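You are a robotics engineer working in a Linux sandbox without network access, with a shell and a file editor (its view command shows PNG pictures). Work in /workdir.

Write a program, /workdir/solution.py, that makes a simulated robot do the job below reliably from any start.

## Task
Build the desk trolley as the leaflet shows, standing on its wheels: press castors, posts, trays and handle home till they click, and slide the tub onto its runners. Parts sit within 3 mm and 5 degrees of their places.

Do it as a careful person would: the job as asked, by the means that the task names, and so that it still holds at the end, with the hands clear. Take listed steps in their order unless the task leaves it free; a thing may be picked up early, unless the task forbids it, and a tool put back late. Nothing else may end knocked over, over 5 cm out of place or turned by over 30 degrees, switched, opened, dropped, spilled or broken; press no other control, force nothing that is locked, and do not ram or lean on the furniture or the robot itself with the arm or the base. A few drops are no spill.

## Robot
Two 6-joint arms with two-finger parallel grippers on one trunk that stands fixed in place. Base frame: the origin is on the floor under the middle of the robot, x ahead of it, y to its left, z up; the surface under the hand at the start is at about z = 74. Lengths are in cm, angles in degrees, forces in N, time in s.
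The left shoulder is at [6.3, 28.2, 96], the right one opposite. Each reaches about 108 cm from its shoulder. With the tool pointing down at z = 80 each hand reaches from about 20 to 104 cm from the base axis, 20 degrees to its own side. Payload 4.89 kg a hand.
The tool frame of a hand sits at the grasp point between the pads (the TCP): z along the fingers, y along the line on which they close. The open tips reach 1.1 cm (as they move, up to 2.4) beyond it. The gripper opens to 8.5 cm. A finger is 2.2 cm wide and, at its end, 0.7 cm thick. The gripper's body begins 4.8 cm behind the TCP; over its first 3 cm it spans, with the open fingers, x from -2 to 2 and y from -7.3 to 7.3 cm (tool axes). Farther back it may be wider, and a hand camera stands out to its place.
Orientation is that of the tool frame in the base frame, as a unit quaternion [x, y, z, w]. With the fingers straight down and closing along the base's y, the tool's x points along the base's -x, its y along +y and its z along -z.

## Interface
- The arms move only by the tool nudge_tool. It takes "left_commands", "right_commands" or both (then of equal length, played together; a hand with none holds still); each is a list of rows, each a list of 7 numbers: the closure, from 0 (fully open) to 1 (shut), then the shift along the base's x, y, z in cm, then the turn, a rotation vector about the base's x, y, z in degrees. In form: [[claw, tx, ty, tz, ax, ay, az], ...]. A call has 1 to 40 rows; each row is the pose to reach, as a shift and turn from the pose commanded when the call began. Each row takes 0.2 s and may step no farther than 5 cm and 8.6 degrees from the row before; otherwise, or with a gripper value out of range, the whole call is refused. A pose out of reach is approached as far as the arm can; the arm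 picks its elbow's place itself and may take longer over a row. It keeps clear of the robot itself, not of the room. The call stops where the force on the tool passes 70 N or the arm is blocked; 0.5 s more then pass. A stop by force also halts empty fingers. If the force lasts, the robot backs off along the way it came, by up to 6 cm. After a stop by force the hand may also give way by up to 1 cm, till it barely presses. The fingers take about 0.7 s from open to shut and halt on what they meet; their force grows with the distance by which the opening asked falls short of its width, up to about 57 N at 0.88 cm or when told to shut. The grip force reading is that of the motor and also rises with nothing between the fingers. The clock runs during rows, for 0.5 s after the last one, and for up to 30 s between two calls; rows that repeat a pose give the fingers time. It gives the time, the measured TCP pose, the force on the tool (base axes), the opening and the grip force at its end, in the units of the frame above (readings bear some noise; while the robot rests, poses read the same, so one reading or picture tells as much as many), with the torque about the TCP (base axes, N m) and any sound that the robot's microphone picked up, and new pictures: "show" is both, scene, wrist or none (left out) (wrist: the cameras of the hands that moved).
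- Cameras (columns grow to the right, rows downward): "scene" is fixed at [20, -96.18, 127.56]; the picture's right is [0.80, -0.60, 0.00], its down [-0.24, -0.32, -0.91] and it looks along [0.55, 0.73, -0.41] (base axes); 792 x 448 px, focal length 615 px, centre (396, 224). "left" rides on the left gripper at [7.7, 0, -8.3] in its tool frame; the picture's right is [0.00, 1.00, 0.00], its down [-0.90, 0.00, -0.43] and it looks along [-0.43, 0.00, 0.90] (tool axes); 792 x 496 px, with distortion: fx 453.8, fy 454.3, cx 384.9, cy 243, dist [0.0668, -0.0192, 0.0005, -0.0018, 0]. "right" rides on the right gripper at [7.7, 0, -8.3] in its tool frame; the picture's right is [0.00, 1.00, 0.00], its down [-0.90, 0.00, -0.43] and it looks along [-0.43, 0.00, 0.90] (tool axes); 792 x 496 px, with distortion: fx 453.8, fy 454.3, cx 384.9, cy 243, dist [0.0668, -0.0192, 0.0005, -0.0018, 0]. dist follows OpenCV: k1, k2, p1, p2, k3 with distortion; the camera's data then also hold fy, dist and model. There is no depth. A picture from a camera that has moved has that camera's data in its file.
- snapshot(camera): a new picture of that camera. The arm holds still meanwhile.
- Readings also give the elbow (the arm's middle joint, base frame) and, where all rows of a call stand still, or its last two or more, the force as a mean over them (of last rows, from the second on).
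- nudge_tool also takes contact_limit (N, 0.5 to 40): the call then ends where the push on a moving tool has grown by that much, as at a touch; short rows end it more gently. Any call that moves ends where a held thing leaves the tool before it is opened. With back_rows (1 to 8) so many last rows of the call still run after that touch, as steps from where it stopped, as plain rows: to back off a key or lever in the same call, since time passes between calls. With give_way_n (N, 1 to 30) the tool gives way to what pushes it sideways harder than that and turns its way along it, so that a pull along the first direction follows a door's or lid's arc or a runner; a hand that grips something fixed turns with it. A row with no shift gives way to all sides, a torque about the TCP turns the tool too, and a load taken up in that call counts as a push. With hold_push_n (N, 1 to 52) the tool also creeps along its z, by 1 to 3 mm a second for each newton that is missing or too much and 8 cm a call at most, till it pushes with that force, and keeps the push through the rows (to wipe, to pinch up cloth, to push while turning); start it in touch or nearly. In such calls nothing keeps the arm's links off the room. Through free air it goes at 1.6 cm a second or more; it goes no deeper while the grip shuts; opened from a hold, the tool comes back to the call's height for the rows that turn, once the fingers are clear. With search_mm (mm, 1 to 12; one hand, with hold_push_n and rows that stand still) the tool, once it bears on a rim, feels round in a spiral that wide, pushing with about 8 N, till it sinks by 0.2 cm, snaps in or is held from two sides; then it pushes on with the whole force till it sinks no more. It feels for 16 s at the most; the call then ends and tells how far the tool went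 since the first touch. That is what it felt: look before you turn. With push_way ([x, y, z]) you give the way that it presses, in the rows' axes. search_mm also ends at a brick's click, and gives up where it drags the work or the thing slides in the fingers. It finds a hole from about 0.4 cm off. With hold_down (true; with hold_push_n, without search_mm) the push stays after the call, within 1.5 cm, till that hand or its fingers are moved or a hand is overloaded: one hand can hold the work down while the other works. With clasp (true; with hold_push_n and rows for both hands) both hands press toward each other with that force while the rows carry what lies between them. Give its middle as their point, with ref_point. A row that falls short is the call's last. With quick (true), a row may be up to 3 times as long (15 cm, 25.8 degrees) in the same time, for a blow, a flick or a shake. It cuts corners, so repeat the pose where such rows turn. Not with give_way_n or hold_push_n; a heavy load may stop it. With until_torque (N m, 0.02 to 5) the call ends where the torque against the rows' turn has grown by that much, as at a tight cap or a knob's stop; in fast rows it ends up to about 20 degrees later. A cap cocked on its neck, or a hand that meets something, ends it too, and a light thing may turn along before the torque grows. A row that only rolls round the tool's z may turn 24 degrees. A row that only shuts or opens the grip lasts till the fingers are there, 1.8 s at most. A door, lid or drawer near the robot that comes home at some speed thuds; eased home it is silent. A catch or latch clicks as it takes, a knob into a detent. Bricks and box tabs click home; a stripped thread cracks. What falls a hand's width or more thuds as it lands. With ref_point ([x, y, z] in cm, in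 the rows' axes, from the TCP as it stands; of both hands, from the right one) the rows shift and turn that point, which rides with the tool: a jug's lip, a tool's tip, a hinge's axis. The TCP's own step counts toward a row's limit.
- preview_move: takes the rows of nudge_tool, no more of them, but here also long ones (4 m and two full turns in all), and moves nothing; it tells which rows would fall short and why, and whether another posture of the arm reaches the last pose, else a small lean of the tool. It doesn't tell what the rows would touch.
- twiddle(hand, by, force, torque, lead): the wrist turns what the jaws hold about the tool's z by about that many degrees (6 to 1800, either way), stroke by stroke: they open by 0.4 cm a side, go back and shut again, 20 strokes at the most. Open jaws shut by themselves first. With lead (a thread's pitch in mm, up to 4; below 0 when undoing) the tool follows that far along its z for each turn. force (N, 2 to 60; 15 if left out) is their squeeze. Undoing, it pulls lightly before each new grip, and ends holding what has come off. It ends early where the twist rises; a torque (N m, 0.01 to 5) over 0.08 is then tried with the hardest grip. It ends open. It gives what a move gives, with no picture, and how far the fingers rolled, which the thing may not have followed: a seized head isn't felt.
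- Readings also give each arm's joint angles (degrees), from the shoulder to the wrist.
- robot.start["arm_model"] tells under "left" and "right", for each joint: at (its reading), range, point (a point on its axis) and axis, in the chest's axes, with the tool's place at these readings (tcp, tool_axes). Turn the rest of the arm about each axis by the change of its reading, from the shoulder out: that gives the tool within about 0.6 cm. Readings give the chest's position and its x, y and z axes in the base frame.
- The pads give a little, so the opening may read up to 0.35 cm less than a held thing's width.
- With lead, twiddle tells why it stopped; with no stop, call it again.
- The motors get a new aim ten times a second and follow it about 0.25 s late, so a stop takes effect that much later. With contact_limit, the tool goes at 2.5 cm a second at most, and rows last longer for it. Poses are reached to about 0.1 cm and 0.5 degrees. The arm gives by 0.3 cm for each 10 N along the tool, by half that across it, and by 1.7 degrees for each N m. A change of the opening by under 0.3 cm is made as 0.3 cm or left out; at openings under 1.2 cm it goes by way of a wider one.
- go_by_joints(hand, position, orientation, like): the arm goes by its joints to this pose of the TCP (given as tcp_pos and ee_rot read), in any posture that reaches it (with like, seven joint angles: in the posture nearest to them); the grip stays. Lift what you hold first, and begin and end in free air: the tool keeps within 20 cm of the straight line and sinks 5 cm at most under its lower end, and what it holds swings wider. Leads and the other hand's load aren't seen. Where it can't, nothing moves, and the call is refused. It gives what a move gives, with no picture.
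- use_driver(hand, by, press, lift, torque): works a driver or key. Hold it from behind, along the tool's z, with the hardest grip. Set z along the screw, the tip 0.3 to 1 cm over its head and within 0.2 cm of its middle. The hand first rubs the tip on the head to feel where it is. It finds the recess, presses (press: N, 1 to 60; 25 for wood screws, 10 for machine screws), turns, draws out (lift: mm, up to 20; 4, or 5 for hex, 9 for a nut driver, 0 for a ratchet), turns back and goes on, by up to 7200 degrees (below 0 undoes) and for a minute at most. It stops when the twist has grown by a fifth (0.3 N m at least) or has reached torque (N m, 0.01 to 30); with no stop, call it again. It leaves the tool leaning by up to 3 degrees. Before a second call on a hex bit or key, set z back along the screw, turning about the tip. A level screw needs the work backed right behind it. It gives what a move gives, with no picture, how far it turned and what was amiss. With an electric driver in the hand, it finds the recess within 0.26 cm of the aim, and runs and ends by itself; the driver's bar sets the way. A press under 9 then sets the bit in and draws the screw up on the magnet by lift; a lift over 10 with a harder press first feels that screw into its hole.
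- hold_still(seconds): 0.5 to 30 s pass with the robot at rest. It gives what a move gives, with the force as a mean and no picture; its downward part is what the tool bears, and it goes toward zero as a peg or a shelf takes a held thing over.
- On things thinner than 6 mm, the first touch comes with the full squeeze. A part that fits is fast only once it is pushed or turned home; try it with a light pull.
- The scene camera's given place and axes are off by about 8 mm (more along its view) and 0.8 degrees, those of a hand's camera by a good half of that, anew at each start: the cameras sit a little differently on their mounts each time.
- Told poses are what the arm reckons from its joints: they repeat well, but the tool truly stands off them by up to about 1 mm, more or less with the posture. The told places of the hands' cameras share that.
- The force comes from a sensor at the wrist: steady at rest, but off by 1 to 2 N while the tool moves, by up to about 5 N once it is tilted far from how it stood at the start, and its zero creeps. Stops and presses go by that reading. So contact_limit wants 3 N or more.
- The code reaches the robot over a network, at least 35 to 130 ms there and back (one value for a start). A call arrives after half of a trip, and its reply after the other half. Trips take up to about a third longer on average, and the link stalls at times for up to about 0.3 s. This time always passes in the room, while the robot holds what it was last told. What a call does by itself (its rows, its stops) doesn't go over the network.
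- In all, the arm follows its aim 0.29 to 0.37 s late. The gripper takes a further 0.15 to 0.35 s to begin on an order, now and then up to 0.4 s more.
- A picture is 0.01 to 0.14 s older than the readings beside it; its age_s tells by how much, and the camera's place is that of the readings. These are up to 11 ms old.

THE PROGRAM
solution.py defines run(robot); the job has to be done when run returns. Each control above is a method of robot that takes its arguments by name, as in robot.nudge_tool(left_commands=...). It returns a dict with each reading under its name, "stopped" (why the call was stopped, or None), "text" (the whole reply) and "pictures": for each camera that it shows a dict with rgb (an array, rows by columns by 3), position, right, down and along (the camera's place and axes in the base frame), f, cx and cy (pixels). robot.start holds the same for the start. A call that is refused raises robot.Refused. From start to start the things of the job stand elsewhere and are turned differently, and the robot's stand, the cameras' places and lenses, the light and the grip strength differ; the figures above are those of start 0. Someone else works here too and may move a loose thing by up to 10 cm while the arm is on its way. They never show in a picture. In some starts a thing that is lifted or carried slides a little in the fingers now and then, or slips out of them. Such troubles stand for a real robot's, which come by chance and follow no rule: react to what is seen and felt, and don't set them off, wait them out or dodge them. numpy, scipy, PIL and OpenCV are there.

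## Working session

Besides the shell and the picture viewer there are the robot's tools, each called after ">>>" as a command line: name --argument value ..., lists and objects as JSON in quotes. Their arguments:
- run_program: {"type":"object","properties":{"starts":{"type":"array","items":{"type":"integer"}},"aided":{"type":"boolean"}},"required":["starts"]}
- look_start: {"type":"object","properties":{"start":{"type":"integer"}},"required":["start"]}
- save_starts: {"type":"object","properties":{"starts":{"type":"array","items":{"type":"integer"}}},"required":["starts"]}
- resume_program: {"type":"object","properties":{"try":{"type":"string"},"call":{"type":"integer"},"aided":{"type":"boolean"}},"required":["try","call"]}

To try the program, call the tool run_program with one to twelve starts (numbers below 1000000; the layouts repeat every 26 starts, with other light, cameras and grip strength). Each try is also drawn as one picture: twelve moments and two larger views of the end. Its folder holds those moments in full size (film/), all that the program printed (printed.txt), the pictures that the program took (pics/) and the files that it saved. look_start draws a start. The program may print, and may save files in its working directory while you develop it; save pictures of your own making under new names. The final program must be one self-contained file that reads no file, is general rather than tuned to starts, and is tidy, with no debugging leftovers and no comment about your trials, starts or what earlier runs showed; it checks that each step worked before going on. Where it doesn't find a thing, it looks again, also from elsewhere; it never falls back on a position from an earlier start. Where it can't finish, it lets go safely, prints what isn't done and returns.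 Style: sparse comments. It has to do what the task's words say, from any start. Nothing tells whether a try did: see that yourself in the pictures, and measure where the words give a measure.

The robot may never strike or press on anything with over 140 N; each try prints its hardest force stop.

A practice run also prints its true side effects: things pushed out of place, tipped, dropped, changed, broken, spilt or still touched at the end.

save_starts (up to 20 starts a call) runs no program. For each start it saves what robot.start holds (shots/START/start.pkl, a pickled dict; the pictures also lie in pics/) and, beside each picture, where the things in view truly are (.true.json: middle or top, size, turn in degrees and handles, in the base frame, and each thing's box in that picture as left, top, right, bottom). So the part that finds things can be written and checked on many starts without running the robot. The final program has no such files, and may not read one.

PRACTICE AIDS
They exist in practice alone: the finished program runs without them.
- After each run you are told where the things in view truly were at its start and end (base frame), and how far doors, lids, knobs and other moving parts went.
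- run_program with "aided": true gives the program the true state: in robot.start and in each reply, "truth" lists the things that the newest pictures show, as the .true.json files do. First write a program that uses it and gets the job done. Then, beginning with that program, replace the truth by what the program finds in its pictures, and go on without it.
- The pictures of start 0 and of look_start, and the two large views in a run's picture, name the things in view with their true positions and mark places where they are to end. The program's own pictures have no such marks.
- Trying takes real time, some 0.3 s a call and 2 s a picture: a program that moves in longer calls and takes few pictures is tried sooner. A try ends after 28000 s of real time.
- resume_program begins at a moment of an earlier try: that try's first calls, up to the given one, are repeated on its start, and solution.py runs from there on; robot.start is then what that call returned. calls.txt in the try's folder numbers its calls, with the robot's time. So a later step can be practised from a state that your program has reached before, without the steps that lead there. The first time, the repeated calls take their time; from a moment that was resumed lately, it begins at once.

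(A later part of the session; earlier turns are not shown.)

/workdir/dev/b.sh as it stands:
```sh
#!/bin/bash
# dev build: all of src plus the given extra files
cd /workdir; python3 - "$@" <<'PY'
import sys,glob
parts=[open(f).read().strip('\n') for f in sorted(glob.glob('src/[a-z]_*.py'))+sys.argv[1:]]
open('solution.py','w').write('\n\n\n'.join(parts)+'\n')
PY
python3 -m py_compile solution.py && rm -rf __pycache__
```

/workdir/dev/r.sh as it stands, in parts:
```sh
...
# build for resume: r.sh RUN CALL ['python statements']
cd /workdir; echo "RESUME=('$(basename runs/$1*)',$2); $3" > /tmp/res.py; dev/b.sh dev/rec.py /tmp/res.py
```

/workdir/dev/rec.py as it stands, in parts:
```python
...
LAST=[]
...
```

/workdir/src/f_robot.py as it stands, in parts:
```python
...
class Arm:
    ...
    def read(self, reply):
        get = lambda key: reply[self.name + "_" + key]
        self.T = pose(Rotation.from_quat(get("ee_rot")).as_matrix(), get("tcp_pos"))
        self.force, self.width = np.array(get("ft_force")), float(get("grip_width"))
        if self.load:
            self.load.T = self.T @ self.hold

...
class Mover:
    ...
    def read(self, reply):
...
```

```bash
cd /workdir; cat src/d_vision.py
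```

```text
# ---------------------------------------------------------------- pictures

OTHER, BLUE, CREAM, WOOD, BLACK, GREY, HIDDEN = range(7)


class Camera:
    """What is known of one hand camera: its error on the mount, and its colour cast."""

    def __init__(self):
        self.error = np.eye(4)
        self.cast = None


def told_pose(picture):
    U, _, Vt = np.linalg.svd(np.column_stack([picture[k] for k in ("right", "down", "along")]))
    return pose(U @ Vt, picture["position"])


class View:
    """One picture, with what hides parts of it as (shape, pose) pairs."""

    def __init__(self, picture, camera, screens=()):
        self.camera, self.screens = camera, list(screens)
        self.told = told_pose(picture)
        self.f = np.array([picture["f"], picture.get("fy", picture["f"])])
        self.centre = np.array([picture["cx"], picture["cy"]])
        self.dist = np.array(picture.get("dist", np.zeros(5)), float)
        rgb = np.asarray(picture["rgb"], np.float32)
        self.size = np.array(rgb.shape[1::-1])
        self.image = cv2.GaussianBlur(rgb, (0, 0), 0.7)
        self.label = self._classify(cv2.GaussianBlur(rgb, (0, 0), 1.0))
        self._masks, self._shown = {}, (None, None)

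    def _classify(self, rgb):
        r, g, b = np.moveaxis(np.log(rgb + 4), 2, 0)
        warm, green, light = r - b, g - (r + b) / 2, rgb.mean(2)
        table = (warm < -0.35) & (np.abs(green) < 0.18) & (light > 35)
        if table.mean() > 0.08:
            self.camera.cast = np.median(warm[table]) + 0.63, np.median(green[table]) - 0.04
        cast = self.camera.cast or (0.0, 0.0)
        warm, green = warm - cast[0], green - cast[1]
        level = np.median(light[table]) if table.mean() > 0.08 else np.percentile(light, 60)
        label = np.full(light.shape, OTHER, np.uint8)
        plain = np.abs(green - 0.05) < 0.2
        label[plain & (np.abs(warm) < 0.33)] = GREY
        label[plain & (warm < -0.3)] = BLUE
        label[(warm > 0.1) & (warm < 0.62) & (green > 0.19 * warm) & (green < 0.3)] = CREAM
        label[(warm > 0.42) & (green <= 0.19 * warm) & (green > -0.1)] = WOOD
        label[(light < 0.62 * level) & (np.abs(warm + 0.02) < 0.26) & (np.abs(green) < 0.11)] = BLACK
        return label

    @property
    def T(self):
        return self.told @ self.camera.error

    @property
    def eye(self):
        return self.T[:3, 3]

    def mask(self, colours):
        if colours not in self._masks:
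            doubtful = 0.5 * (self.label == GREY) * (CREAM in colours)
            mask = np.maximum(np.isin(self.label, colours), doubtful).astype(np.float32)
            self._masks[colours] = cv2.GaussianBlur(mask, (0, 0), 1.2)
        return self._masks[colours]

    def project(self, P):
        back = inv(self.T).astype(P.dtype)
        x, y, depth = back[:3, :3] @ P.T + back[:3, 3:]
        depth = np.maximum(depth, 1e-3)
        x, y = (x / depth).clip(-1.5, 1.5), (y / depth).clip(-1.5, 1.5)
        r2 = x * x + y * y
        (k1, k2, p1, p2, k3), (fx, fy), (cx, cy) = self.dist.tolist(), self.f.tolist(), self.centre.tolist()
        near = np.minimum(r2, 1.6)
        gain = 1 + near * (k1 + near * (k2 + near * k3)) + 2 * p1 * y + 2 * p2 * x
        return np.column_stack([(x * gain + p2 * r2) * fx + cx, (y * gain + p1 * r2) * fy + cy])

    def rays(self, uv):
        K = np.array([[self.f[0], 0, self.centre[0]], [0, self.f[1], self.centre[1]], [0, 0, 1]])
        xy = cv2.undistortPoints(np.array(uv, float).reshape(-1, 1, 2), K, self.dist).reshape(-1, 2)
        return np.column_stack([xy, np.ones(len(xy))]) @ self.T[:3, :3].T

    def on_plane(self, uv, z):
        d = self.rays(uv)
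        return self.eye + d * ((z - self.eye[2]) / d[:, 2:])

    def within(self, uv, margin=3):
        u, v = uv.T
        return (u > margin) & (v > margin) & (u < self.size[0] - 1 - margin) & (v < self.size[1] - 1 - margin)

    def shown(self):
        """The labels, with the hands blanked out."""
        if self._shown[0] is not self.camera.error:
            w, h = self.size // 8
            ends = self.eye + 70 * self.rays(np.mgrid[:h, :w][::-1].reshape(2, -1).T * 8 + 3.5)
            hidden = np.zeros(len(ends), bool)
            for shape, T in self.screens:
                hidden |= shape.hides(apply(inv(T), self.eye), apply(inv(T), ends), 0.3)
            hidden = np.kron(hidden.reshape(h, w), np.ones((8, 8), bool))
            label = self.label.copy()
            label[:8 * h, :8 * w][hidden] = HIDDEN
            self._shown = self.camera.error, label
        return self._shown[1]

    def sees(self, P, others=()):
        seen = self.within(self.project(P))
        for shape, T in self.screens + list(others):
            back = inv(T)
            seen[seen] = ~shape.hides(apply(back, self.eye), apply(back, P[seen]))
        return seen


def sample(image, uv):
    shape = uv.shape[:-1]
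    uv = uv.reshape(-1, 2).astype(np.float32)
    uv = np.concatenate([uv, np.zeros((-len(uv) % 1000 or 1000 * (len(uv) == 0), 2), np.float32)])
    out = cv2.remap(image, uv.reshape(-1, 1000, 2), None, cv2.INTER_LINEAR, borderMode=cv2.BORDER_REPLICATE)
    return out.reshape(len(uv), -1)[:int(np.prod(shape))].reshape(shape + image.shape[2:])


def match_edges(view, shape, T, reach, colours=None, others=()):
    """Pairs the shape's edges with the picture's. With colours, only its outline against that mask."""
    eye = apply(inv(T), view.eye)
    P, along, weight = shape.edges(eye, max(0.12, np.linalg.norm(eye) / 90))
    seen = view.sees(apply(T, P), others)
    P, along, weight = P[seen], along[seen], weight[seen]
    side = unit(np.cross(along, P - eye))
    if colours:
        near = [shape.hides(eye, eye + 3 * (P + 0.12 * k * side - eye)) for k in (-1, 1)]
        side = side * np.where(near[0], 1, -1)[:, None]
        P, along, side, weight = (k[near[0] != near[1]] for k in (P, along, side, np.ones(len(P))))
    W = apply(T, P)
    uv = view.project(W)
    tangent = unit(view.project(apply(T, P + 0.01 * along)) - uv)
    normal = tangent[:, ::-1] * (1, -1)
    normal *= np.where(((view.project(apply(T, P + 0.01 * side)) - uv) * normal).sum(1) < 0, -1, 1)[:, None]
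    s = np.arange(-reach - 1.5, reach + 1.75, 0.5)
    spots = uv[:, None] + s[:, None] * normal[:, None]
    image = view.mask(colours) if colours else view.image
    profile = sum(sample(image, spots + k * tangent[:, None]) for k in (-1.3, 0, 1.3)) / 3
    slope = profile[:, :-4] - profile[:, 4:]
    if colours:
        slope = slope / 0.2
    else:
        slope = np.linalg.norm(slope, axis=2) / (4 + 0.03 * profile[:, 2:-2].mean(2))
    s = s[3:-3]
    before, peak, after = slope[:, :-2], slope[:, 1:-1], slope[:, 2:]
    score = np.where((peak >= before) & (peak > after) & (peak > 1), np.sqrt(np.clip(peak, 0, 8)), 0)
    best = (score * np.exp(-0.7 * (s / reach) ** 2)).argmax(1)
    pick = np.arange(len(P)), best
    found = score[pick] > 0
    offset = s[best] + 0.25 * (after - before)[pick] / np.maximum((2 * peak - before - after)[pick], 1e-6)
    strength = np.where(found, np.clip(peak[pick] / 3, 0, 1), 0)
    return P, normal, (uv * normal).sum(1) + np.where(found, offset, 0), weight, strength


class Fit:
    """A shape whose pose is sought. spread holds its leeway: shifts (cm), then turns (degrees), in axes."""

    def __init__(self, shape, T, spread, colours=(CREAM,), axes=None, pivot=(0, 0, 0)):
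        self.shape, self.T, self.colours, self.pivot = shape, T.copy(), colours, np.array(pivot, float)
        axes = np.eye(3) if axes is None else axes
        scale = np.concatenate([spread[:3], np.radians(spread[3:])])
        self.basis = np.kron(np.eye(2), axes) * scale
        self.gone = np.zeros(6)
        self.score = self.evidence = 0.0

    def at(self, T):
        fit = copy.copy(self)
        fit.T, fit.gone = T, np.zeros(6)
        return fit

    def step(self, x):
        move = self.basis @ x
        self.T = shifted(swung(self.T, cv2.Rodrigues(move[3:])[0], apply(self.T, self.pivot)), move[:3])
        self.gone += x


COARSE = ((16, True), (10, True), (6, True), (4, False), (3, False), (2, False), (2, False))
FINE = COARSE[3:]
CLOSE = ((6, False),) + FINE
SCORE = lambda fit: fit.score


def adjust(views, fits, plan=COARSE, cameras=(), others=()):
    """Moves the fits, and the given cameras on their mounts, till the edges agree with the views."""
    bodies = list(fits) + list(cameras)
    n = 6 * len(bodies)
    for reach, outline in plan:
        pairs = []
        for view in views:
            for k, fit in enumerate(fits):
                if view in getattr(fit, "views", views):
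                    rest = list(others) + [(f.shape, f.T) for f in fits if f is not fit and view in getattr(f, "views", views)]
                    pairs.append((view, k) + match_edges(view, fit.shape, fit.T, reach,
                                                         fit.colours if outline else None, rest))
        for sweep in range(3):
            H = np.eye(n)
            g = -np.concatenate([b.gone for b in bodies])
            tally = np.zeros((len(fits), 2))
            for view, k, P, normal, target, weight, strength in pairs:
                fit, R = fits[k], view.T[:3, :3]
                W = apply(fit.T, P)
                miss = target - (view.project(W) * normal).sum(1)
                Q = (W - view.eye) @ R
                dQ = normal * view.f / Q[:, 2:]
                dQ = np.column_stack([dQ, -(dQ * Q[:, :2]).sum(1) / Q[:, 2]])
                dW = dQ @ R.T
                J = np.zeros((len(P), n))
                J[:, 6 * k:6 * k + 6] = np.hstack([dW, np.cross(W - apply(fit.T, fit.pivot), dW)]) @ fit.basis
                for j, mount in enumerate(cameras, len(fits)):
                    if mount.camera is view.camera:
                        J[:, 6 * j:6 * j + 6] = -np.hstack([dQ, np.cross(Q, dQ)]) @ mount.basis
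                width = max(0.7, reach * 0.4 / (1 + 0.5 * sweep))
                w = weight * strength / (1 + (miss / width) ** 2) ** 2 / (2.0 * width) ** 2
                H += J.T @ (J * w[:, None])
                g += J.T @ (w * miss)
                tally[k] += (weight * (strength > 0) * np.exp(-(miss / 1.5) ** 2)).sum(), weight.sum()
            x = np.linalg.solve(H, g)
            for j, body in enumerate(bodies):
                body.step(x[6 * j:6 * j + 6])
    for fit, (agreeing, total) in zip(fits, tally):
        fit.score, fit.evidence = agreeing / (total + 5), (agreeing - 0.45 * total) / len(views)
    return fits[0]


def jogged(fit):
    """Poses a little to each side, along the two axes that the fit is most free in."""
    ways = sorted(fit.basis[:3, :3].T, key=np.linalg.norm)[1:]
    return [shifted(fit.T, k * min(0.3, 0.7 * np.linalg.norm(way)) * unit(way)) for way in ways for k in (-1, 1)]


def refit(views, fit, others=(), plan=COARSE, starts=jogged):
    """The best fit from several starts, since edges that run side by side can mislead one."""
    tried = lambda T, plan: adjust(views, [fit.at(T)], plan, others=others)
    best = max(tried(fit.T, plan), tried(fit.T, CLOSE), key=SCORE)
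    for _ in range(2):
        before = best
        if best.score > 0.2 and (best.score < 0.78 or starts is not jogged):
            best = max([best] + [tried(T, FINE) for T in starts(best)], key=SCORE)
        if best.score < before.score + 0.02:
            break
    return best


def register(views, fits, others=(), pinned=1, starts=jogged):
    """Fits a part and the trolley to each other. All but the first views may shift a little, as the arms' readings do."""
    part, trolley = fits
    part = refit(views, part, [*others, (trolley.shape, trolley.T)], starts=starts)
    trolley = refit(views, trolley, [*others, (part.shape, part.T)])
    fits = [fit.at(fit.T) for fit in (part, trolley)]
    for view in views[pinned:]:
        view.camera = copy.copy(view.camera)
    adjust(views, fits, FINE, [Mount(view.camera, (0.2, 0.2, 0.2), 0.2) for view in views[pinned:]], others)
    return fits


class Mount:
    """A camera's place on its mount, as something to adjust."""

    def __init__(self, camera, shifts=(0.6, 0.6, 1.0), degrees=0.7):
        self.camera = camera
        self.basis = np.diag([*shifts] + [np.radians(degrees)] * 3)
        self.gone = np.zeros(6)

    def step(self, x):
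        move = self.basis @ x
        self.camera.error = self.camera.error @ pose(cv2.Rodrigues(move[3:])[0], move[:3])
        self.gone += x
```

```bash
cd /workdir; python3 - <<'E'
s=open('dev/rec.py').read()
s=s.replace("LAST=[]\n","""LAST=[]
_refit=refit; _register=register
def refit(views,*a,**k):
    r=_refit(views,*a,**k); LAST[:]=[views,[r]]; return r
def register(views,*a,**k):
    r=_register(views,*a,**k); LAST[:]=[views,r]; return r
""")
open('dev/rec.py','w').write(s)
E
dev/b.sh dev/rec.py; df -h /workdir | tail -1; du -sh runs; free -g
```

```text
/dev/vda        252G  5.0G   77G   7% /
3.3G	runs
               total        used        free      shared  buff/cache   available
Mem:               3           0           3           0           0           3
Swap:              0           0           0
```

>>> run_program --starts '[105,106,107,108,110,111,113,114,118,119,123,128]'

```text
start 105: the program ran to its end; ended at 1738 s after 1023 calls; force stops 0; side effects: none; picture: runs/049_start105/film.png
truly, at the start (base frame, cm): desk trolley base middle [86.5, -11.5, 75.3], turned -90.0 degrees; small hanging tub middle [78.9, -60.9, 75.8], turned 1.0 degrees; small castor middle [74.2, -17.1, 74.7], turned -139.0 degrees; small castor middle [84.2, -47.3, 74.7], turned 51.0 degrees; small castor middle [70.7, -10.1, 74.7], turned 41.0 degrees; short post middle [72.2, 31.8, 79.5], turned -80.0 degrees; short post middle [73.0, 26.9, 79.5], turned -80.0 degrees; short post middle [73.9, 22.0, 79.5], turned -80.0 degrees; short post middle [74.7, 17.0, 79.5], turned -80.0 degrees; desk trolley shelf middle [95.5, 31.6, 75.3], turned -105.0 degrees; desk trolley top middle [97.8, -44.2, 75.8], turned -81.0 degrees; small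 push handle middle [99.2, -0.3, 75.7], turned 176.0 degrees; short post middle [77.5, 32.7, 79.5], turned -80.0 degrees; short post middle [78.3, 27.8, 79.5], turned -80.0 degrees; short post middle [79.2, 22.9, 79.5], turned -80.0 degrees; short post middle [80.0, 18.0, 79.5], turned -80.0 degrees
truly, at the end (base frame, cm): desk trolley base middle [83.9, -11.7, 80.4], turned -91.0 degrees; small hanging tub middle [84.0, -11.5, 97.0], turned -90.0 degrees; small castor middle [78.3, -2.4, 78.2], turned 143.0 degrees; small castor middle [89.6, -20.9, 78.2], turned -49.0 degrees; short post middle [78.3, -2.4, 95.5], turned 69.0 degrees; short post middle [78.3, -2.4, 85.4], turned -35.0 degrees; short post middle [78.2, -20.8, 85.4], turned 159.0 degrees; desk trolley shelf middle [83.9, -11.7, 90.5], turned -90.0 degrees; desk trolley top middle [83.9, -11.7, 100.1], turned -90.0 degrees; small push handle middle [83.9, -22.1, 104.4], turned -90.0 degrees; short post middle [78.1, -20.8, 95.5], turned -51.0 degrees; short post middle [89.6, -20.9, 95.5], turned -110.0 degrees; short post middle [89.5, -20.9, 85.4], turned -21.0 degrees; castor block middle [74.5, -32.0, 74.8], turned -90.0 degrees
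truly, parts that move: small castor wheel turns from 0 (shut) to 360 (open) degrees: -1 at the start, -1 to 73.3 on the way, 22.9 at the end; small castor hood turns from 0 (shut) to 360 (open) degrees: 0 at the start, -100.5 to 107.1 on the way, 21.3 at the end; small castor hood turns from 0 (shut) to 360 (open) degrees: 110.7 at the start, 108.5 to 110.8 on the way, 110.4 at the end; small castor hood turns from 0 (shut) to 360 (open) degrees: -84.4 at the start, -84.4 to -82 on the way, -82.3 at the end; small castor hood turns from 0 (shut) to 360 (open) degrees: 111.2 at the start, 111.2 to 113.1 on the way, 113.1 at the end; small castor hood turns from 0 (shut) to 360 (open) degrees: 114.4 at the start, 114.3 to 114.6 on the way, 114.3 at the end; small castor hood turns from 0 (shut) to 360 (open) degrees: 51.7 at the start, 51.7 to 51.7 on the way, 51.7 at the end; small castor hood turns from 0 (shut) to 360 (open) degrees: 105.2 at the start, 105 to 105.8 on the way, 105.8 at the end
the trolley is not where it was; looking again
the tub can't be reached to push it; looking again
the tub can't be reached to push it; looking again
the tub can't be reached to push it; looking again
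the tub can't be reached to push it; looking again
the tub can't be reached to push it; looking again
the tub can't be reached to push it; giving up
Not done: pushing the tub in

start 106: the program ran to its end; ended at 1464 s after 843 calls; force stops 0; side effects: none; picture: runs/049_start106/film.png
truly, at the start (base frame, cm): desk trolley base middle [86.5, -21.5, 75.3], turned -90.0 degrees; small hanging tub middle [73.9, -60.9, 75.8], turned 111.0 degrees; small castor middle [72.9, -15.9, 74.7], turned -122.0 degrees; small castor middle [68.6, -31.7, 74.7], turned 49.0 degrees; short post middle [70.9, 20.6, 79.5], turned -95.0 degrees; short post middle [70.4, 15.6, 79.5], turned -95.0 degrees; short post middle [70.0, 10.7, 79.5], turned -95.0 degrees; short post middle [69.5, 5.7, 79.5], turned -95.0 degrees; desk trolley shelf middle [93.0, 21.5, 75.3], turned -101.0 degrees; desk trolley top middle [95.1, -52.9, 75.8], turned 90.0 degrees; small push handle middle [79.9, -4.2, 76.0], turned 110.0 degrees; short post middle [76.2, 20.1, 79.5], turned -95.0 degrees; short post middle [75.8, 15.2, 79.5], turned -95.0 degrees; short post middle [75.4, 10.2, 79.5], turned -95.0 degrees; short post middle [74.9, 5.2, 79.5], turned -95.0 degrees; small castor wheel middle [71.4, -18.2, 75.7], turned to -1.0 degrees (shut 0.0, open 360.0)
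truly, at the end (base frame, cm): desk trolley base middle [84.8, -22.8, 80.4], turned -90.0 degrees; small hanging tub middle [73.9, -60.9, 75.8], turned 111.0 degrees; small castor middle [79.1, -32.0, 78.2], turned -142.0 degrees; short post middle [90.4, -13.6, 95.5], turned 115.0 degrees; short post middle [79.1, -32.0, 85.4], turned 175.0 degrees; short post middle [79.1, -13.6, 85.4], turned 115.0 degrees; short post middle [90.5, -32.0, 95.5], turned 175.0 degrees; desk trolley shelf middle [84.8, -22.8, 90.5], turned 90.0 degrees; desk trolley top middle [95.1, -52.9, 75.8], turned 90.0 degrees; small push handle middle [79.9, -4.2, 76.0], turned 110.0 degrees; short post middle [79.1, -32.0, 95.5], turned 10.0 degrees; short post middle [90.5, -13.6, 85.4], turned -110.0 degrees; short post middle [90.5, -32.0, 85.4], turned -125.0 degrees; castor block middle [74.5, -42.0, 74.8], turned -90.0 degrees; small castor hood middle [78.4, -32.2, 76.2], turned to 25.1 degrees (shut 0.0, open 360.0)
truly, parts that move: small castor wheel turns from 0 (shut) to 360 (open) degrees: -1 at the start, -1 to -1 on the way, -1 at the end; small castor hood turns from 0 (shut) to 360 (open) degrees: -9.9 at the start, -105.8 to 184.6 on the way, 25.1 at the end
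the shelf didn't click home; looking again
the post is not where it was; looking again
the post slipped out of the fingers; looking again
no post is in view; looking again
no post is in view; looking again
no post is in view; looking again
no post is in view; looking again
no post is in view; looking again
no post is in view; giving up
Not done: 1 x post, 1 x top, 1 x handle, 1 x tub

start 107: the program ran to its end; ended at 1494 s after 818 calls; force stops 0; side effects: none; picture: runs/049_start107/film.png
truly, at the start (base frame, cm): desk trolley base middle [81.5, -6.5, 75.3], turned -90.0 degrees; small hanging tub middle [69.8, -50.0, 75.8], turned 84.0 degrees; small castor middle [63.5, -6.1, 74.7], turned 136.0 degrees; small castor middle [78.0, -25.3, 74.8], turned 178.0 degrees; small castor middle [69.2, -17.7, 74.7], turned -13.0 degrees; small castor middle [94.4, -25.0, 74.7], turned -105.0 degrees; short post middle [66.6, 38.8, 79.5], turned -96.0 degrees; short post middle [66.1, 33.8, 79.5], turned -96.0 degrees; short post middle [65.5, 28.9, 79.5], turned -96.0 degrees; short post middle [64.9, 23.9, 79.5], turned -96.0 degrees; desk trolley shelf middle [91.0, 33.7, 75.3], turned -139.0 degrees; desk trolley top middle [92.1, -41.1, 75.8], turned -17.0 degrees; small push handle middle [95.2, 1.0, 75.7], turned 163.0 degrees; short post middle [72.0, 38.2, 79.5], turned -96.0 degrees; short post middle [71.4, 33.2, 79.5], turned -96.0 degrees; short post middle [70.9, 28.3, 79.5], turned -96.0 degrees
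truly, at the end (base frame, cm): desk trolley base middle [78.9, -6.4, 80.4], turned -90.0 degrees; small hanging tub middle [78.8, -6.3, 97.0], turned 90.0 degrees; small castor middle [73.2, -15.6, 78.2], turned -142.0 degrees; small castor middle [73.1, 2.8, 78.2], turned 135.0 degrees; small castor middle [84.6, -15.5, 78.2], turned -44.0 degrees; short post middle [73.1, 2.8, 85.4], turned 69.0 degrees; short post middle [73.1, 2.8, 95.5], turned 128.0 degrees; short post middle [84.6, -15.5, 85.4], turned 23.0 degrees; desk trolley shelf middle [78.9, -6.4, 90.5], turned -90.0 degrees; desk trolley top middle [78.9, -6.4, 100.1], turned -90.0 degrees; small push handle middle [79.0, -16.8, 104.4], turned -90.0 degrees; short post middle [73.3, -15.6, 95.5], turned -96.0 degrees; short post middle [84.5, 2.9, 85.4], turned -21.0 degrees; short post middle [73.2, -15.6, 85.4], turned -52.0 degrees; short post middle [84.7, -15.5, 95.5], turned -96.0 degrees; post block middle [68.5, 31.0, 74.9], turned -96.0 degrees
The trolley is built.

start 108: the program ran to its end; ended at 1485 s after 844 calls; force stops 0; side effects: none; picture: runs/049_start108/film.png
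truly, at the start (base frame, cm): desk trolley base middle [76.5, -1.5, 75.3], turned -90.0 degrees; small hanging tub middle [69.4, -39.2, 75.8], turned 93.0 degrees; small castor middle [58.8, 4.9, 74.7], turned -106.0 degrees; small castor middle [76.0, -18.6, 74.7], turned 54.0 degrees; small castor middle [91.6, -7.5, 74.7], turned 40.0 degrees; small castor middle [58.3, -4.7, 74.7], turned 152.0 degrees; short post middle [59.6, 39.0, 79.5], turned -87.0 degrees; short post middle [59.8, 34.0, 79.5], turned -87.0 degrees; short post middle [60.1, 29.0, 79.5], turned -87.0 degrees; short post middle [60.3, 24.0, 79.5], turned -87.0 degrees; desk trolley shelf middle [84.4, 31.8, 75.3], turned 38.0 degrees; desk trolley top middle [86.9, -33.7, 75.8], turned -92.0 degrees; small push handle middle [66.5, 13.5, 78.3], turned -90.0 degrees; short post middle [65.0, 39.2, 79.5], turned -87.0 degrees; short post middle [65.2, 34.2, 79.5], turned -87.0 degrees; short post middle [65.5, 29.2, 79.5], turned -87.0 degrees
truly, at the end (base frame, cm): desk trolley base middle [74.4, -2.1, 80.4], turned -87.0 degrees; small hanging tub middle [74.3, -2.1, 97.0], turned -87.0 degrees; small castor middle [69.2, -11.6, 78.2], turned -130.0 degrees; small castor middle [80.6, -11.0, 78.2], turned -39.0 degrees; short post middle [68.2, 6.7, 95.5], turned 141.0 degrees; short post middle [69.2, -11.6, 85.4], turned 125.0 degrees; short post middle [80.6, -11.0, 85.4], turned -10.0 degrees; desk trolley shelf middle [74.4, -2.1, 90.5], turned 93.0 degrees; desk trolley top middle [74.4, -2.1, 100.1], turned -87.0 degrees; small push handle middle [74.9, -12.5, 104.4], turned -87.0 degrees; short post middle [68.2, 6.8, 85.4], turned -128.0 degrees; short post middle [80.6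, -11.0, 95.5], turned -24.0 degrees; short post middle [69.2, -11.6, 95.5], turned 65.0 degrees; post block middle [62.6, 31.6, 74.9], turned -87.0 degrees; castor block middle [64.5, -22.0, 74.8], turned -90.0 degrees
the top is not where it was; looking again
The trolley is built.

start 110: the program ran to its end; ended at 1752 s after 957 calls; force stops 0; side effects: none; picture: runs/049_start110/film.png
truly, at the start (base frame, cm): desk trolley base middle [86.5, -6.5, 75.3], turned -90.0 degrees; small hanging tub middle [80.6, -48.2, 75.8], turned -99.0 degrees; small castor middle [88.3, -32.4, 74.7], turned 53.0 degrees; small castor middle [67.8, 2.0, 74.7], turned -177.0 degrees; small castor middle [70.3, -39.5, 74.7], turned -81.0 degrees; short post middle [71.2, 33.1, 79.5], turned -85.0 degrees; short post middle [71.6, 28.1, 79.5], turned -85.0 degrees; short post middle [72.0, 23.1, 79.5], turned -85.0 degrees; short post middle [72.4, 18.1, 79.5], turned -85.0 degrees; desk trolley shelf middle [96.4, 29.3, 75.3], turned -27.0 degrees; desk trolley top middle [101.1, -42.4, 75.8], turned -68.0 degrees; small push handle middle [67.0, -8.3, 75.7], turned 176.0 degrees; short post middle [76.6, 33.5, 79.5], turned -85.0 degrees; short post middle [77.0, 28.5, 79.5], turned -85.0 degrees; short post middle [77.4, 23.6, 79.5], turned -85.0 degrees; short post middle [77.8, 18.6, 79.5], turned -85.0 degrees
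truly, at the end (base frame, cm): desk trolley base middle [84.4, -8.0, 80.4], turned 92.0 degrees; small hanging tub middle [84.4, -8.0, 97.0], turned -88.0 degrees; small castor middle [78.3, 0.9, 78.2], turned 139.0 degrees; short post middle [79.1, -17.4, 85.4], turned 171.0 degrees; short post middle [90.5, -17.0, 85.4], turned -83.0 degrees; desk trolley shelf middle [84.4, -8.0, 90.5], turned -88.0 degrees; desk trolley top middle [84.4, -8.0, 100.1], turned -88.0 degrees; small push handle middle [84.8, -18.4, 104.4], turned -88.0 degrees; short post middle [79.1, -17.4, 95.5], turned -54.0 degrees; short post middle [78.4, 1.0, 95.5], turned -171.0 degrees; short post middle [78.3, 0.9, 85.4], turned 172.0 degrees; short post middle [90.5, -17.0, 95.5], turned -142.0 degrees; castor block middle [74.5, -27.0, 74.8], turned -90.0 degrees
truly, parts that move: small castor wheel turns from 0 (shut) to 360 (open) degrees: -0.4 at the start, -1 to 73.8 on the way, 73.8 at the end; small castor hood turns from 0 (shut) to 360 (open) degrees: 0 at the start, -151.1 to 94.8 on the way, -4.1 at the end
the shelf didn't click home; looking again
The trolley is built.

start 111: the program ran to its end; ended at 1633 s after 917 calls; force stops 3, the hardest at 488 N; side effects: pressed on blue bench with the arm or base; picture: runs/049_start111/film.png
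truly, at the start (base frame, cm): desk trolley base middle [81.5, -6.5, 75.3], turned -90.0 degrees; small hanging tub middle [70.2, -48.2, 75.8], turned 65.0 degrees; small castor middle [66.2, -1.3, 74.7], turned -55.0 degrees; small castor middle [68.6, 4.2, 74.6], turned 99.0 degrees; small castor middle [78.3, -23.9, 74.7], turned 96.0 degrees; small castor middle [92.6, -6.7, 75.3], turned -164.0 degrees; short post middle [63.7, 35.4, 79.5], turned -85.0 degrees; short post middle [64.2, 30.5, 79.5], turned -85.0 degrees; short post middle [64.6, 25.5, 79.5], turned -85.0 degrees; short post middle [65.1, 20.5, 79.5], turned -85.0 degrees; desk trolley shelf middle [99.2, 21.8, 75.3], turned -5.0 degrees; desk trolley top middle [89.0, -39.6, 75.8], turned -86.0 degrees; small push handle middle [82.2, 14.8, 75.9], turned -168.0 degrees; short post middle [69.1, 35.9, 79.5], turned -85.0 degrees; short post middle [69.6, 30.9, 79.5], turned -85.0 degrees; short post middle [70.0, 26.0, 79.5], turned -85.0 degrees
truly, at the end (base frame, cm): desk trolley base middle [78.4, -7.5, 80.4], turned -89.0 degrees; small hanging tub middle [78.4, -7.5, 97.0], turned 91.0 degrees; small castor middle [72.8, -16.8, 78.2], turned -141.0 degrees; small castor middle [72.6, 1.6, 78.2], turned 130.0 degrees; short post middle [72.5, 1.6, 95.5], turned -158.0 degrees; short post middle [84.2, -16.6, 85.4], turned -40.0 degrees; short post middle [84.3, -16.6, 95.5], turned -114.0 degrees; desk trolley shelf middle [78.4, -7.5, 90.5], turned 91.0 degrees; desk trolley top middle [78.4, -7.5, 100.1], turned -89.0 degrees; small push handle middle [78.6, -17.9, 104.4], turned -89.0 degrees; short post middle [72.9, -16.8, 95.5], turned 51.0 degrees; short post middle [72.6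, 1.6, 85.4], turned 36.0 degrees; short post middle [72.8, -16.8, 85.4], turned -39.0 degrees; post block middle [67.1, 28.2, 74.9], turned -85.0 degrees; castor block middle [69.5, -27.0, 74.8], turned -90.0 degrees
the castor or the trolley is not where it was; looking again
the arm met something on its way; looking again
the arm met something on its way; looking again
the arm met something on its way; looking again
The trolley is built.

start 113: the program ran to its end; ended at 1803 s after 965 calls; force stops 0; side effects: none; picture: runs/049_start113/film.png
truly, at the start (base frame, cm): desk trolley base middle [76.5, -6.5, 75.3], turned -90.0 degrees; small hanging tub middle [65.5, -45.9, 75.8], turned -122.0 degrees; small castor middle [61.5, -23.9, 75.2], turned -90.0 degrees; small castor middle [86.1, -22.2, 75.3], turned -124.0 degrees; small castor middle [56.9, -26.7, 74.7], turned 112.0 degrees; small castor middle [65.1, -8.3, 74.7], turned 83.0 degrees; short post middle [60.0, 34.6, 79.5], turned -83.0 degrees; short post middle [60.7, 29.7, 79.5], turned -83.0 degrees; short post middle [61.3, 24.7, 79.5], turned -83.0 degrees; short post middle [62.0, 19.8, 79.5], turned -83.0 degrees; desk trolley shelf middle [82.9, 29.5, 75.3], turned 108.0 degrees; desk trolley top middle [85.5, -36.8, 75.8], turned -106.0 degrees; small push handle middle [61.8, 6.2, 76.0], turned 18.0 degrees; short post middle [65.4, 35.3, 79.5], turned -83.0 degrees; short post middle [66.0, 30.4, 79.5], turned -83.0 degrees; short post middle [66.7, 25.4, 79.5], turned -83.0 degrees
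truly, at the end (base frame, cm): desk trolley base middle [74.6, -7.2, 80.4], turned -90.0 degrees; small hanging tub middle [74.6, -7.1, 97.0], turned -89.0 degrees; small castor middle [69.0, -16.4, 78.2], turned -133.0 degrees; small castor middle [68.8, 2.0, 78.2], turned 144.0 degrees; short post middle [80.2, 2.0, 95.5], turned -68.0 degrees; short post middle [80.4, -16.4, 85.4], turned 82.0 degrees; short post middle [68.8, 2.0, 85.4], turned 53.0 degrees; short post middle [80.2, 2.0, 85.4], turned 87.0 degrees; desk trolley shelf middle [74.6, -7.2, 90.5], turned 90.0 degrees; desk trolley top middle [74.6, -7.2, 100.1], turned -90.0 degrees; small push handle middle [74.6, -17.6, 104.4], turned -90.0 degrees; short post middle [68.9, -16.4, 85.4], turned -68.0 degrees; short post middle [68.9, -16.4, 95.5], turned -67.0 degrees; short post middle [68.8, 2.0, 95.5], turned -7.0 degrees; short post middle [80.3, -16.4, 95.5], turned 68.0 degrees; post block middle [63.7, 27.6, 74.9], turned -83.0 degrees
truly, parts that move: small castor wheel turns from 0 (shut) to 360 (open) degrees: 2.2 at the start, -41.3 to 75.7 on the way, 34.5 at the end; small castor hood turns from 0 (shut) to 360 (open) degrees: -0.2 at the start, -87 to 130.1 on the way, 41.8 at the end; small castor hood turns from 0 (shut) to 360 (open) degrees: -79.2 at the start, -80.2 to -78 on the way, -78 at the end; small castor hood turns from 0 (shut) to 360 (open) degrees: 16.1 at the start, 16.1 to 16.1 on the way, 16.1 at the end; small castor hood turns from 0 (shut) to 360 (open) degrees: 14.7 at the start, 14.7 to 15.2 on the way, 15.2 at the end; small castor hood turns from 0 (shut) to 360 (open) degrees: 96.4 at the start, 96.4 to 96.7 on the way, 96.7 at the end; small castor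 hood turns from 0 (shut) to 360 (open) degrees: 97.6 at the start, 97.6 to 98.5 on the way, 98.5 at the end; small castor hood turns from 0 (shut) to 360 (open) degrees: -77.8 at the start, -77.8 to -76.6 on the way, -76.6 at the end
the tub can't be reached to push it; looking again
the tub can't be reached to push it; looking again
The trolley is built.

start 114: the program ran to its end; ended at 1582 s after 899 calls; force stops 0; side effects: none; picture: runs/049_start114/film.png
truly, at the start (base frame, cm): desk trolley base middle [86.5, -6.5, 75.3], turned -90.0 degrees; small hanging tub middle [81.7, -48.5, 75.8], turned -90.0 degrees; small castor middle [87.4, -25.9, 74.7], turned -66.0 degrees; small castor middle [69.5, -3.3, 74.7], turned -34.0 degrees; small castor middle [90.9, -21.0, 74.6], turned 65.0 degrees; short post middle [71.1, 39.0, 79.5], turned -98.0 degrees; short post middle [70.3, 34.0, 79.5], turned -98.0 degrees; short post middle [69.6, 29.1, 79.5], turned -98.0 degrees; short post middle [68.9, 24.1, 79.5], turned -98.0 degrees; desk trolley shelf middle [101.3, 36.0, 75.3], turned -42.0 degrees; desk trolley top middle [107.9, -40.6, 75.8], turned -175.0 degrees; small push handle middle [87.7, 10.2, 78.3], turned -106.0 degrees; short post middle [76.4, 38.2, 79.5], turned -98.0 degrees; short post middle [75.7, 33.2, 79.5], turned -98.0 degrees; short post middle [75.0, 28.3, 79.5], turned -98.0 degrees; short post middle [74.3, 23.4, 79.5], turned -98.0 degrees
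truly, at the end (base frame, cm): desk trolley base middle [85.2, -5.9, 80.4], turned -88.0 degrees; small hanging tub middle [85.2, -6.0, 97.0], turned 92.0 degrees; small castor middle [79.2, 3.1, 78.2], turned 136.0 degrees; small castor middle [79.8, -15.3, 78.2], turned -135.0 degrees; short post middle [79.2, 3.1, 95.5], turned 24.0 degrees; short post middle [79.2, 3.1, 85.4], turned -51.0 degrees; short post middle [79.8, -15.3, 85.4], turned 8.0 degrees; desk trolley shelf middle [85.2, -5.9, 90.5], turned -88.0 degrees; desk trolley top middle [85.2, -5.9, 100.1], turned -88.0 degrees; small push handle middle [85.5, -16.3, 104.4], turned -88.0 degrees; short post middle [79.8, -15.3, 95.5], turned -22.0 degrees; short post middle [91.2, -14.9, 95.5], turned -81.0 degrees; short post middle [91.2, -14.9, 85.4], turned 98.0 degrees; post block middle [72.7, 31.1, 74.9], turned -98.0 degrees; castor block middle [74.5, -27.0, 74.8], turned -90.0 degrees
truly, parts that move: small castor wheel turns from 0 (shut) to 360 (open) degrees: -1 at the start, -1 to 67.7 on the way, 53.5 at the end; small castor hood turns from 0 (shut) to 360 (open) degrees: -2 at the start, -102.4 to 66.2 on the way, -86.8 at the end; small castor hood turns from 0 (shut) to 360 (open) degrees: 9 at the start, 9 to 9 on the way, 9 at the end; small castor hood turns from 0 (shut) to 360 (open) degrees: -5.9 at the start, -5.9 to -5.9 on the way, -5.9 at the end; small castor hood turns from 0 (shut) to 360 (open) degrees: -97.4 at the start, -97.4 to -97.4 on the way, -97.4 at the end; small castor hood turns from 0 (shut) to 360 (open) degrees: 1.2 at the start, 1.2 to 1.2 on the way, 1.2 at the end; small castor hood turns from 0 (shut) to 360 (open) degrees: 37.8 at the start, 37.8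 to 37.8 on the way, 37.8 at the end; small castor hood turns from 0 (shut) to 360 (open) degrees: -90.9 at the start, -90.9 to -86.7 on the way, -86.7 at the end
the shelf didn't click home; looking again
The trolley is built.

start 118: the program ran to its end; ended at 1712 s after 926 calls; force stops 0; side effects: none; picture: runs/049_start118/film.png
truly, at the start (base frame, cm): desk trolley base middle [86.5, -16.5, 75.3], turned -90.0 degrees; small hanging tub middle [87.2, -61.3, 75.8], turned -91.0 degrees; small castor middle [76.2, -23.2, 74.6], turned 9.0 degrees; small castor middle [72.9, -16.9, 74.7], turned -61.0 degrees; small castor middle [71.3, -8.1, 74.7], turned -116.0 degrees; small castor middle [74.5, -47.2, 74.6], turned 99.0 degrees; short post middle [70.8, 25.9, 79.5], turned -91.0 degrees; short post middle [70.8, 20.9, 79.5], turned -91.0 degrees; short post middle [70.7, 15.9, 79.5], turned -91.0 degrees; short post middle [70.6, 10.9, 79.5], turned -91.0 degrees; desk trolley shelf middle [101.6, 19.3, 75.3], turned -37.0 degrees; desk trolley top middle [93.7, -39.9, 75.8], turned 96.0 degrees; small push handle middle [100.7, -15.9, 75.7], turned 3.0 degrees; short post middle [76.2, 25.9, 79.5], turned -91.0 degrees; short post middle [76.2, 20.9, 79.5], turned -91.0 degrees; short post middle [76.1, 15.9, 79.5], turned -91.0 degrees
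truly, at the end (base frame, cm): desk trolley base middle [83.7, -16.2, 80.4], turned -89.0 degrees; small hanging tub middle [83.7, -16.3, 97.0], turned -89.0 degrees; small castor middle [77.9, -7.0, 78.2], turned 137.0 degrees; short post middle [78.1, -25.4, 85.4], turned 150.0 degrees; short post middle [77.9, -7.0, 85.4], turned 31.0 degrees; short post middle [89.3, -6.9, 85.4], turned -30.0 degrees; desk trolley shelf middle [83.7, -16.2, 90.5], turned -89.0 degrees; desk trolley top middle [83.7, -16.2, 100.1], turned 91.0 degrees; small push handle middle [83.6, -5.7, 104.4], turned 91.0 degrees; short post middle [77.8, -7.0, 95.5], turned -76.0 degrees; short post middle [89.2, -6.9, 95.5], turned -134.0 degrees; short post middle [78.1, -25.4, 95.5], turned -31.0 degrees; short post middle [89.5, -25.3, 85.4], turned -74.0 degrees; castor block middle [74.5, -37.0, 74.8], turned -90.0 degrees
The trolley is built.

start 119: the program ran to its end; ended at 1884 s after 1030 calls; force stops 0; side effects: none; picture: runs/049_start119/film.png
truly, at the start (base frame, cm): desk trolley base middle [81.5, -11.5, 75.3], turned -90.0 degrees; small hanging tub middle [70.2, -52.6, 75.8], turned -83.0 degrees; small castor middle [93.1, -15.8, 74.7], turned -114.0 degrees; small castor middle [91.1, -25.5, 74.7], turned 54.0 degrees; small castor middle [65.5, -9.8, 74.7], turned 95.0 degrees; small castor middle [69.1, -21.6, 74.6], turned -69.0 degrees; short post middle [66.1, 33.6, 79.5], turned -78.0 degrees; short post middle [67.2, 28.7, 79.5], turned -78.0 degrees; short post middle [68.2, 23.8, 79.5], turned -78.0 degrees; short post middle [69.3, 18.9, 79.5], turned -78.0 degrees; desk trolley shelf middle [96.5, 29.2, 75.3], turned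 53.0 degrees; desk trolley top middle [91.8, -49.9, 75.8], turned -16.0 degrees; small push handle middle [63.8, 5.1, 75.7], turned -163.0 degrees; short post middle [71.4, 34.7, 79.5], turned -78.0 degrees; short post middle [72.4, 29.8, 79.5], turned -78.0 degrees; short post middle [73.5, 24.9, 79.5], turned -78.0 degrees
truly, at the end (base frame, cm): desk trolley base middle [79.3, -11.2, 80.4], turned -87.0 degrees; small hanging tub middle [74.5, -11.5, 93.2], turned 92.0 degrees; small castor middle [85.4, -20.1, 78.2], turned -37.0 degrees; small castor middle [73.1, -2.3, 78.2], turned 19.0 degrees; short post middle [85.4, -20.1, 95.5], turned 15.0 degrees; short post middle [73.1, -2.3, 85.4], turned 0.0 degrees; short post middle [85.4, -20.1, 85.4], turned -91.0 degrees; desk trolley shelf middle [79.3, -11.2, 90.5], turned 93.0 degrees; desk trolley top middle [79.3, -11.2, 100.1], turned -87.0 degrees; small push handle middle [79.7, -21.6, 104.4], turned -87.0 degrees; short post middle [74.0, -20.7, 85.4], turned -45.0 degrees; short post middle [73.1, -2.3, 95.5], turned 104.0 degrees; short post middle [84.5, -1.7, 95.5], turned 45.0 degrees; short post middle [74.0, -20.7, 95.5], turned -106.0 degrees; castor block middle [69.5, -32.0, 74.8], turned -90.0 degrees; post block middle [70.3, 26.8, 74.9], turned -78.0 degrees
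the trolley is not where it was; looking again
the trolley is not where it was; looking again
the tub doesn't hang on its runners; looking again
the tub doesn't hang on its runners; looking again
the tub doesn't hang on its runners; looking again
the tub doesn't hang on its runners; looking again
the tub doesn't hang on its runners; looking again
the tub doesn't hang on its runners; giving up
Not done: pushing the tub in

start 123: the program ran to its end; ended at 1751 s after 950 calls; force stops 0; side effects: none; picture: runs/049_start123/film.png
truly, at the start (base frame, cm): desk trolley base middle [81.5, -11.5, 75.3], turned -90.0 degrees; small hanging tub middle [69.4, -57.5, 75.8], turned 13.0 degrees; small castor middle [71.4, -46.4, 74.6], turned -30.0 degrees; small castor middle [63.0, -42.7, 74.7], turned 131.0 degrees; small castor middle [85.7, -31.9, 74.7], turned 105.0 degrees; small castor middle [69.3, -19.8, 74.7], turned -113.0 degrees; short post middle [67.7, 27.1, 79.5], turned -91.0 degrees; short post middle [67.6, 22.1, 79.5], turned -91.0 degrees; short post middle [67.5, 17.1, 79.5], turned -91.0 degrees; short post middle [67.4, 12.1, 79.5], turned -91.0 degrees; desk trolley shelf middle [97.8, 22.6, 75.3], turned 90.0 degrees; desk trolley top middle [87.8, -46.1, 75.8], turned 93.0 degrees; small push handle middle [83.9, 4.1, 75.7], turned -92.0 degrees; short post middle [73.1, 27.0, 79.5], turned -91.0 degrees; short post middle [73.0, 22.0, 79.5], turned -91.0 degrees; short post middle [72.9, 17.0, 79.5], turned -91.0 degrees
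truly, at the end (base frame, cm): desk trolley base middle [79.5, -14.3, 80.4], turned -108.0 degrees; small castor middle [76.9, -3.8, 78.2], turned 118.0 degrees; small castor middle [71.3, -21.3, 78.2], turned -145.0 degrees; short post middle [71.3, -21.3, 85.4], turned 25.0 degrees; desk trolley shelf middle [79.5, -14.3, 90.5], turned 72.0 degrees; desk trolley top middle [79.5, -14.3, 100.1], turned -108.0 degrees; short post middle [76.9, -3.8, 95.5], turned -19.0 degrees; short post middle [76.9, -3.8, 85.4], turned -33.0 degrees; castor block middle [69.5, -32.0, 74.8], turned -90.0 degrees; small castor hood middle [70.5, -21.3, 76.2], turned to 34.8 degrees (shut 0.0, open 360.0); small castor wheel middle [70.3, -21.3, 75.5], turned to 55.3 degrees (shut 0.0, open 360.0)
truly, parts that move: small castor hood turns from 0 (shut) to 360 (open) degrees: 34.8 at the start, 34.8 to 34.8 on the way, 34.8 at the end; small castor wheel turns from 0 (shut) to 360 (open) degrees: 55.3 at the start, 55.3 to 55.3 on the way, 55.3 at the end
no castor is in view; looking again
no castor is in view; looking again
there is no free way for the arm; looking again
The trolley is built.

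start 128: the program ran to its end; ended at 484 s after 225 calls; force stops 0; side effects: none; picture: runs/049_start128/film.png
truly, at the start (base frame, cm): desk trolley base middle [76.5, -1.5, 75.3], turned -90.0 degrees; small hanging tub middle [65.2, -46.6, 75.8], turned -174.0 degrees; small castor middle [65.5, -4.9, 74.7], turned -74.0 degrees; small castor middle [59.2, -3.9, 74.7], turned -77.0 degrees; small castor middle [62.6, -11.1, 74.7], turned 86.0 degrees; short post middle [61.3, 43.1, 79.5], turned -84.0 degrees; short post middle [61.8, 38.2, 79.5], turned -84.0 degrees; short post middle [62.3, 33.2, 79.5], turned -84.0 degrees; short post middle [62.8, 28.2, 79.5], turned -84.0 degrees; desk trolley shelf middle [89.7, 28.2, 75.3], turned 134.0 degrees; desk trolley top middle [85.4, -31.3, 75.8], turned -93.0 degrees; small push handle middle [67.6, 19.3, 78.3], turned -87.0 degrees; short post middle [66.7, 43.7, 79.5], turned -84.0 degrees; short post middle [67.2, 38.7, 79.5], turned -84.0 degrees; short post middle [67.7, 33.7, 79.5], turned -84.0 degrees; short post middle [68.2, 28.8, 79.5], turned -84.0 degrees
truly, at the end (base frame, cm): desk trolley base middle [76.5, -1.5, 75.3], turned -89.0 degrees; small hanging tub middle [65.2, -46.6, 75.8], turned -174.0 degrees; small castor middle [65.6, -4.9, 74.7], turned -73.0 degrees; small castor middle [82.1, 7.8, 77.5], turned 15.0 degrees; small castor middle [62.4, -9.3, 74.7], turned 109.0 degrees; short post middle [61.3, 43.1, 79.5], turned -84.0 degrees; short post middle [61.8, 38.2, 79.5], turned -84.0 degrees; short post middle [62.3, 33.2, 79.5], turned -84.0 degrees; short post middle [62.8, 28.2, 79.5], turned -84.0 degrees; desk trolley shelf middle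 [89.7, 28.2, 75.3], turned 134.0 degrees; desk trolley top middle [85.4, -31.3, 75.8], turned -93.0 degrees; small push handle middle [67.6, 19.3, 78.3], turned -87.0 degrees; short post middle [66.7, 43.7, 79.5], turned -84.0 degrees; short post middle [67.2, 38.7, 79.5], turned -84.0 degrees; short post middle [67.7, 33.7, 79.5], turned -84.0 degrees; short post middle [68.2, 28.8, 79.5], turned -84.0 degrees
truly, parts that move: small castor hood turns from 0 (shut) to 360 (open) degrees: -0.1 at the start, -0.5 to 4 on the way, 4 at the end; small castor wheel turns from 0 (shut) to 360 (open) degrees: -20.7 at the start, -20.7 to 75.7 on the way, 56.7 at the end
the fingers didn't get to the castor; looking again
there is no free spot for the castor; looking again
there is no free spot for the castor; looking again
there is no free spot for the castor; looking again
there is no free spot for the castor; looking again
there is no free spot for the castor; giving up
Not done: 2 x castor, 8 x post, 1 x shelf, 1 x top, 1 x handle, 1 x tub
```

```bash
cd /workdir; grep -n -E '!!|travel|SHORT|TEXT|STOP [^t]' runs/049_start111/log.txt | cut -c1-260; grep -n -B12 -A6 -m1 'met something' runs/049_start111/log.txt | cut -c1-260
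```

```text
27:[165 p44 76s]    STOP row 4 (left hand): touch; the c [85.82, 0.82, 81.98] [0.5, -1.3, -0.4]
30:[180 p46 77s] !! measure the castor or the trolley is not where it was pics [44, 45] scores [0.32, 0.79]
65:[314 p78 119s]    STOP row 3 (left hand): the force on [68.85, -1.8, 79.94] [79.4, -5.7, -15.5]
66:[315 p78 119s]    STOP row 2 (left hand): the force on [71.68, -1.56, 79.21] [28.8, -5.5, 2.3]
67:[318 p78 119s]    STOP row 3 (left hand): the force on [81.45, 0.95, 80.33] [27.1, 16.3, 40.4]
68:[318 p78 119s]    travel left (71.68 -1.56 79.21 y-103.9 t113.1) -> (78.31 -6.81 85.07 y90.9 t179.9) [-99.   3.] other (45.57 -45.72 104.33 y-169.8 t169.8)
69:[318 p78 119s] !! approach the arm met something on its way pics [76, 77] scores [0.8, 0.72]
71:[319 p78 119s]    STOP row 1 (left hand): the arm was  [84.13, 0.32, 81.69] [21.3, -5.3, -27.9]
72:[319 p78 119s]    travel left (81.45 0.95 80.33 y-44.7 t97.2) -> (46.00 46.00 104.00 y170.0 t170.0) [-99.   3.] other (45.93 -45.88 104.11 y-170.0 t170.1)
73:[319 p78 119s] !! recover the arm met something on its way pics [76, 77] scores [0.8, 0.72]
75:[320 p78 119s]    STOP row 1 (left hand): the arm was  [84.03, 0.25, 81.31] [7.8, -2.8, -10.0]
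76:[320 p78 119s]    travel left (84.13 0.32 81.69 y-42.5 t97.0) -> (46.00 46.00 104.00 y170.0 t170.0) [-99.   3.] other (45.97 -45.92 104.02 y-170.0 t170.1)
77:[320 p78 119s] !! recover the arm met something on its way pics [76, 77] scores [0.8, 0.72]
79:[322 p78 119s]    SHORT left (84.03 0.25 81.31 y-42.7 t97.2) -> (46.00 46.00 104.00 y170.0 t170.0) at (45.55 46.38 103.68 y167.7 t169.6) other (45.92 -45.85 104.09 y-169.9 t170.0)
57-[307 p78 118s]    insert -> [-0.04  0.03  0.13] [-0.1  0.9 -0.6] tool (70.67 1.75 81.20 y-137.8 t114.7)
58-[310 p78 118s]    heard: snap
59-[310 p78 118s]    relax (70.71 1.65 81.02 y-137.3 t113.6) [-2.7  2.1 17.5] True
60-[313 p78 118s] == step 5 wall 789
61-[313 p78 118s] turn_over
62-[313 p78 118s] carry_base  
63-[313 p78 119s] drag_to_edge
64-[313 p78 119s] drag 
65-[314 p78 119s]    STOP row 3 (left hand): the force on [68.85, -1.8, 79.94] [79.4, -5.7, -15.5]
66-[315 p78 119s]    STOP row 2 (left hand): the force on [71.68, -1.56, 79.21] [28.8, -5.5, 2.3]
67-[318 p78 119s]    STOP row 3 (left hand): the force on [81.45, 0.95, 80.33] [27.1, 16.3, 40.4]
68-[318 p78 119s]    travel left (71.68 -1.56 79.21 y-103.9 t113.1) -> (78.31 -6.81 85.07 y90.9 t179.9) [-99.   3.] other (45.57 -45.72 104.33 y-169.8 t169.8)
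69:[318 p78 119s] !! approach the arm met something on its way pics [76, 77] scores [0.8, 0.72]
70-[318 p78 119s] recover
71-[319 p78 119s]    STOP row 1 (left hand): the arm was  [84.13, 0.32, 81.69] [21.3, -5.3, -27.9]
72-[319 p78 119s]    travel left (81.45 0.95 80.33 y-44.7 t97.2) -> (46.00 46.00 104.00 y170.0 t170.0) [-99.   3.] other (45.93 -45.88 104.11 y-170.0 t170.1)
73-[319 p78 119s] !! recover the arm met something on its way pics [76, 77] scores [0.8, 0.72]
74-[319 p78 119s] recover
75-[320 p78 119s]    STOP row 1 (left hand): the arm was  [84.03, 0.25, 81.31] [7.8, -2.8, -10.0]
```

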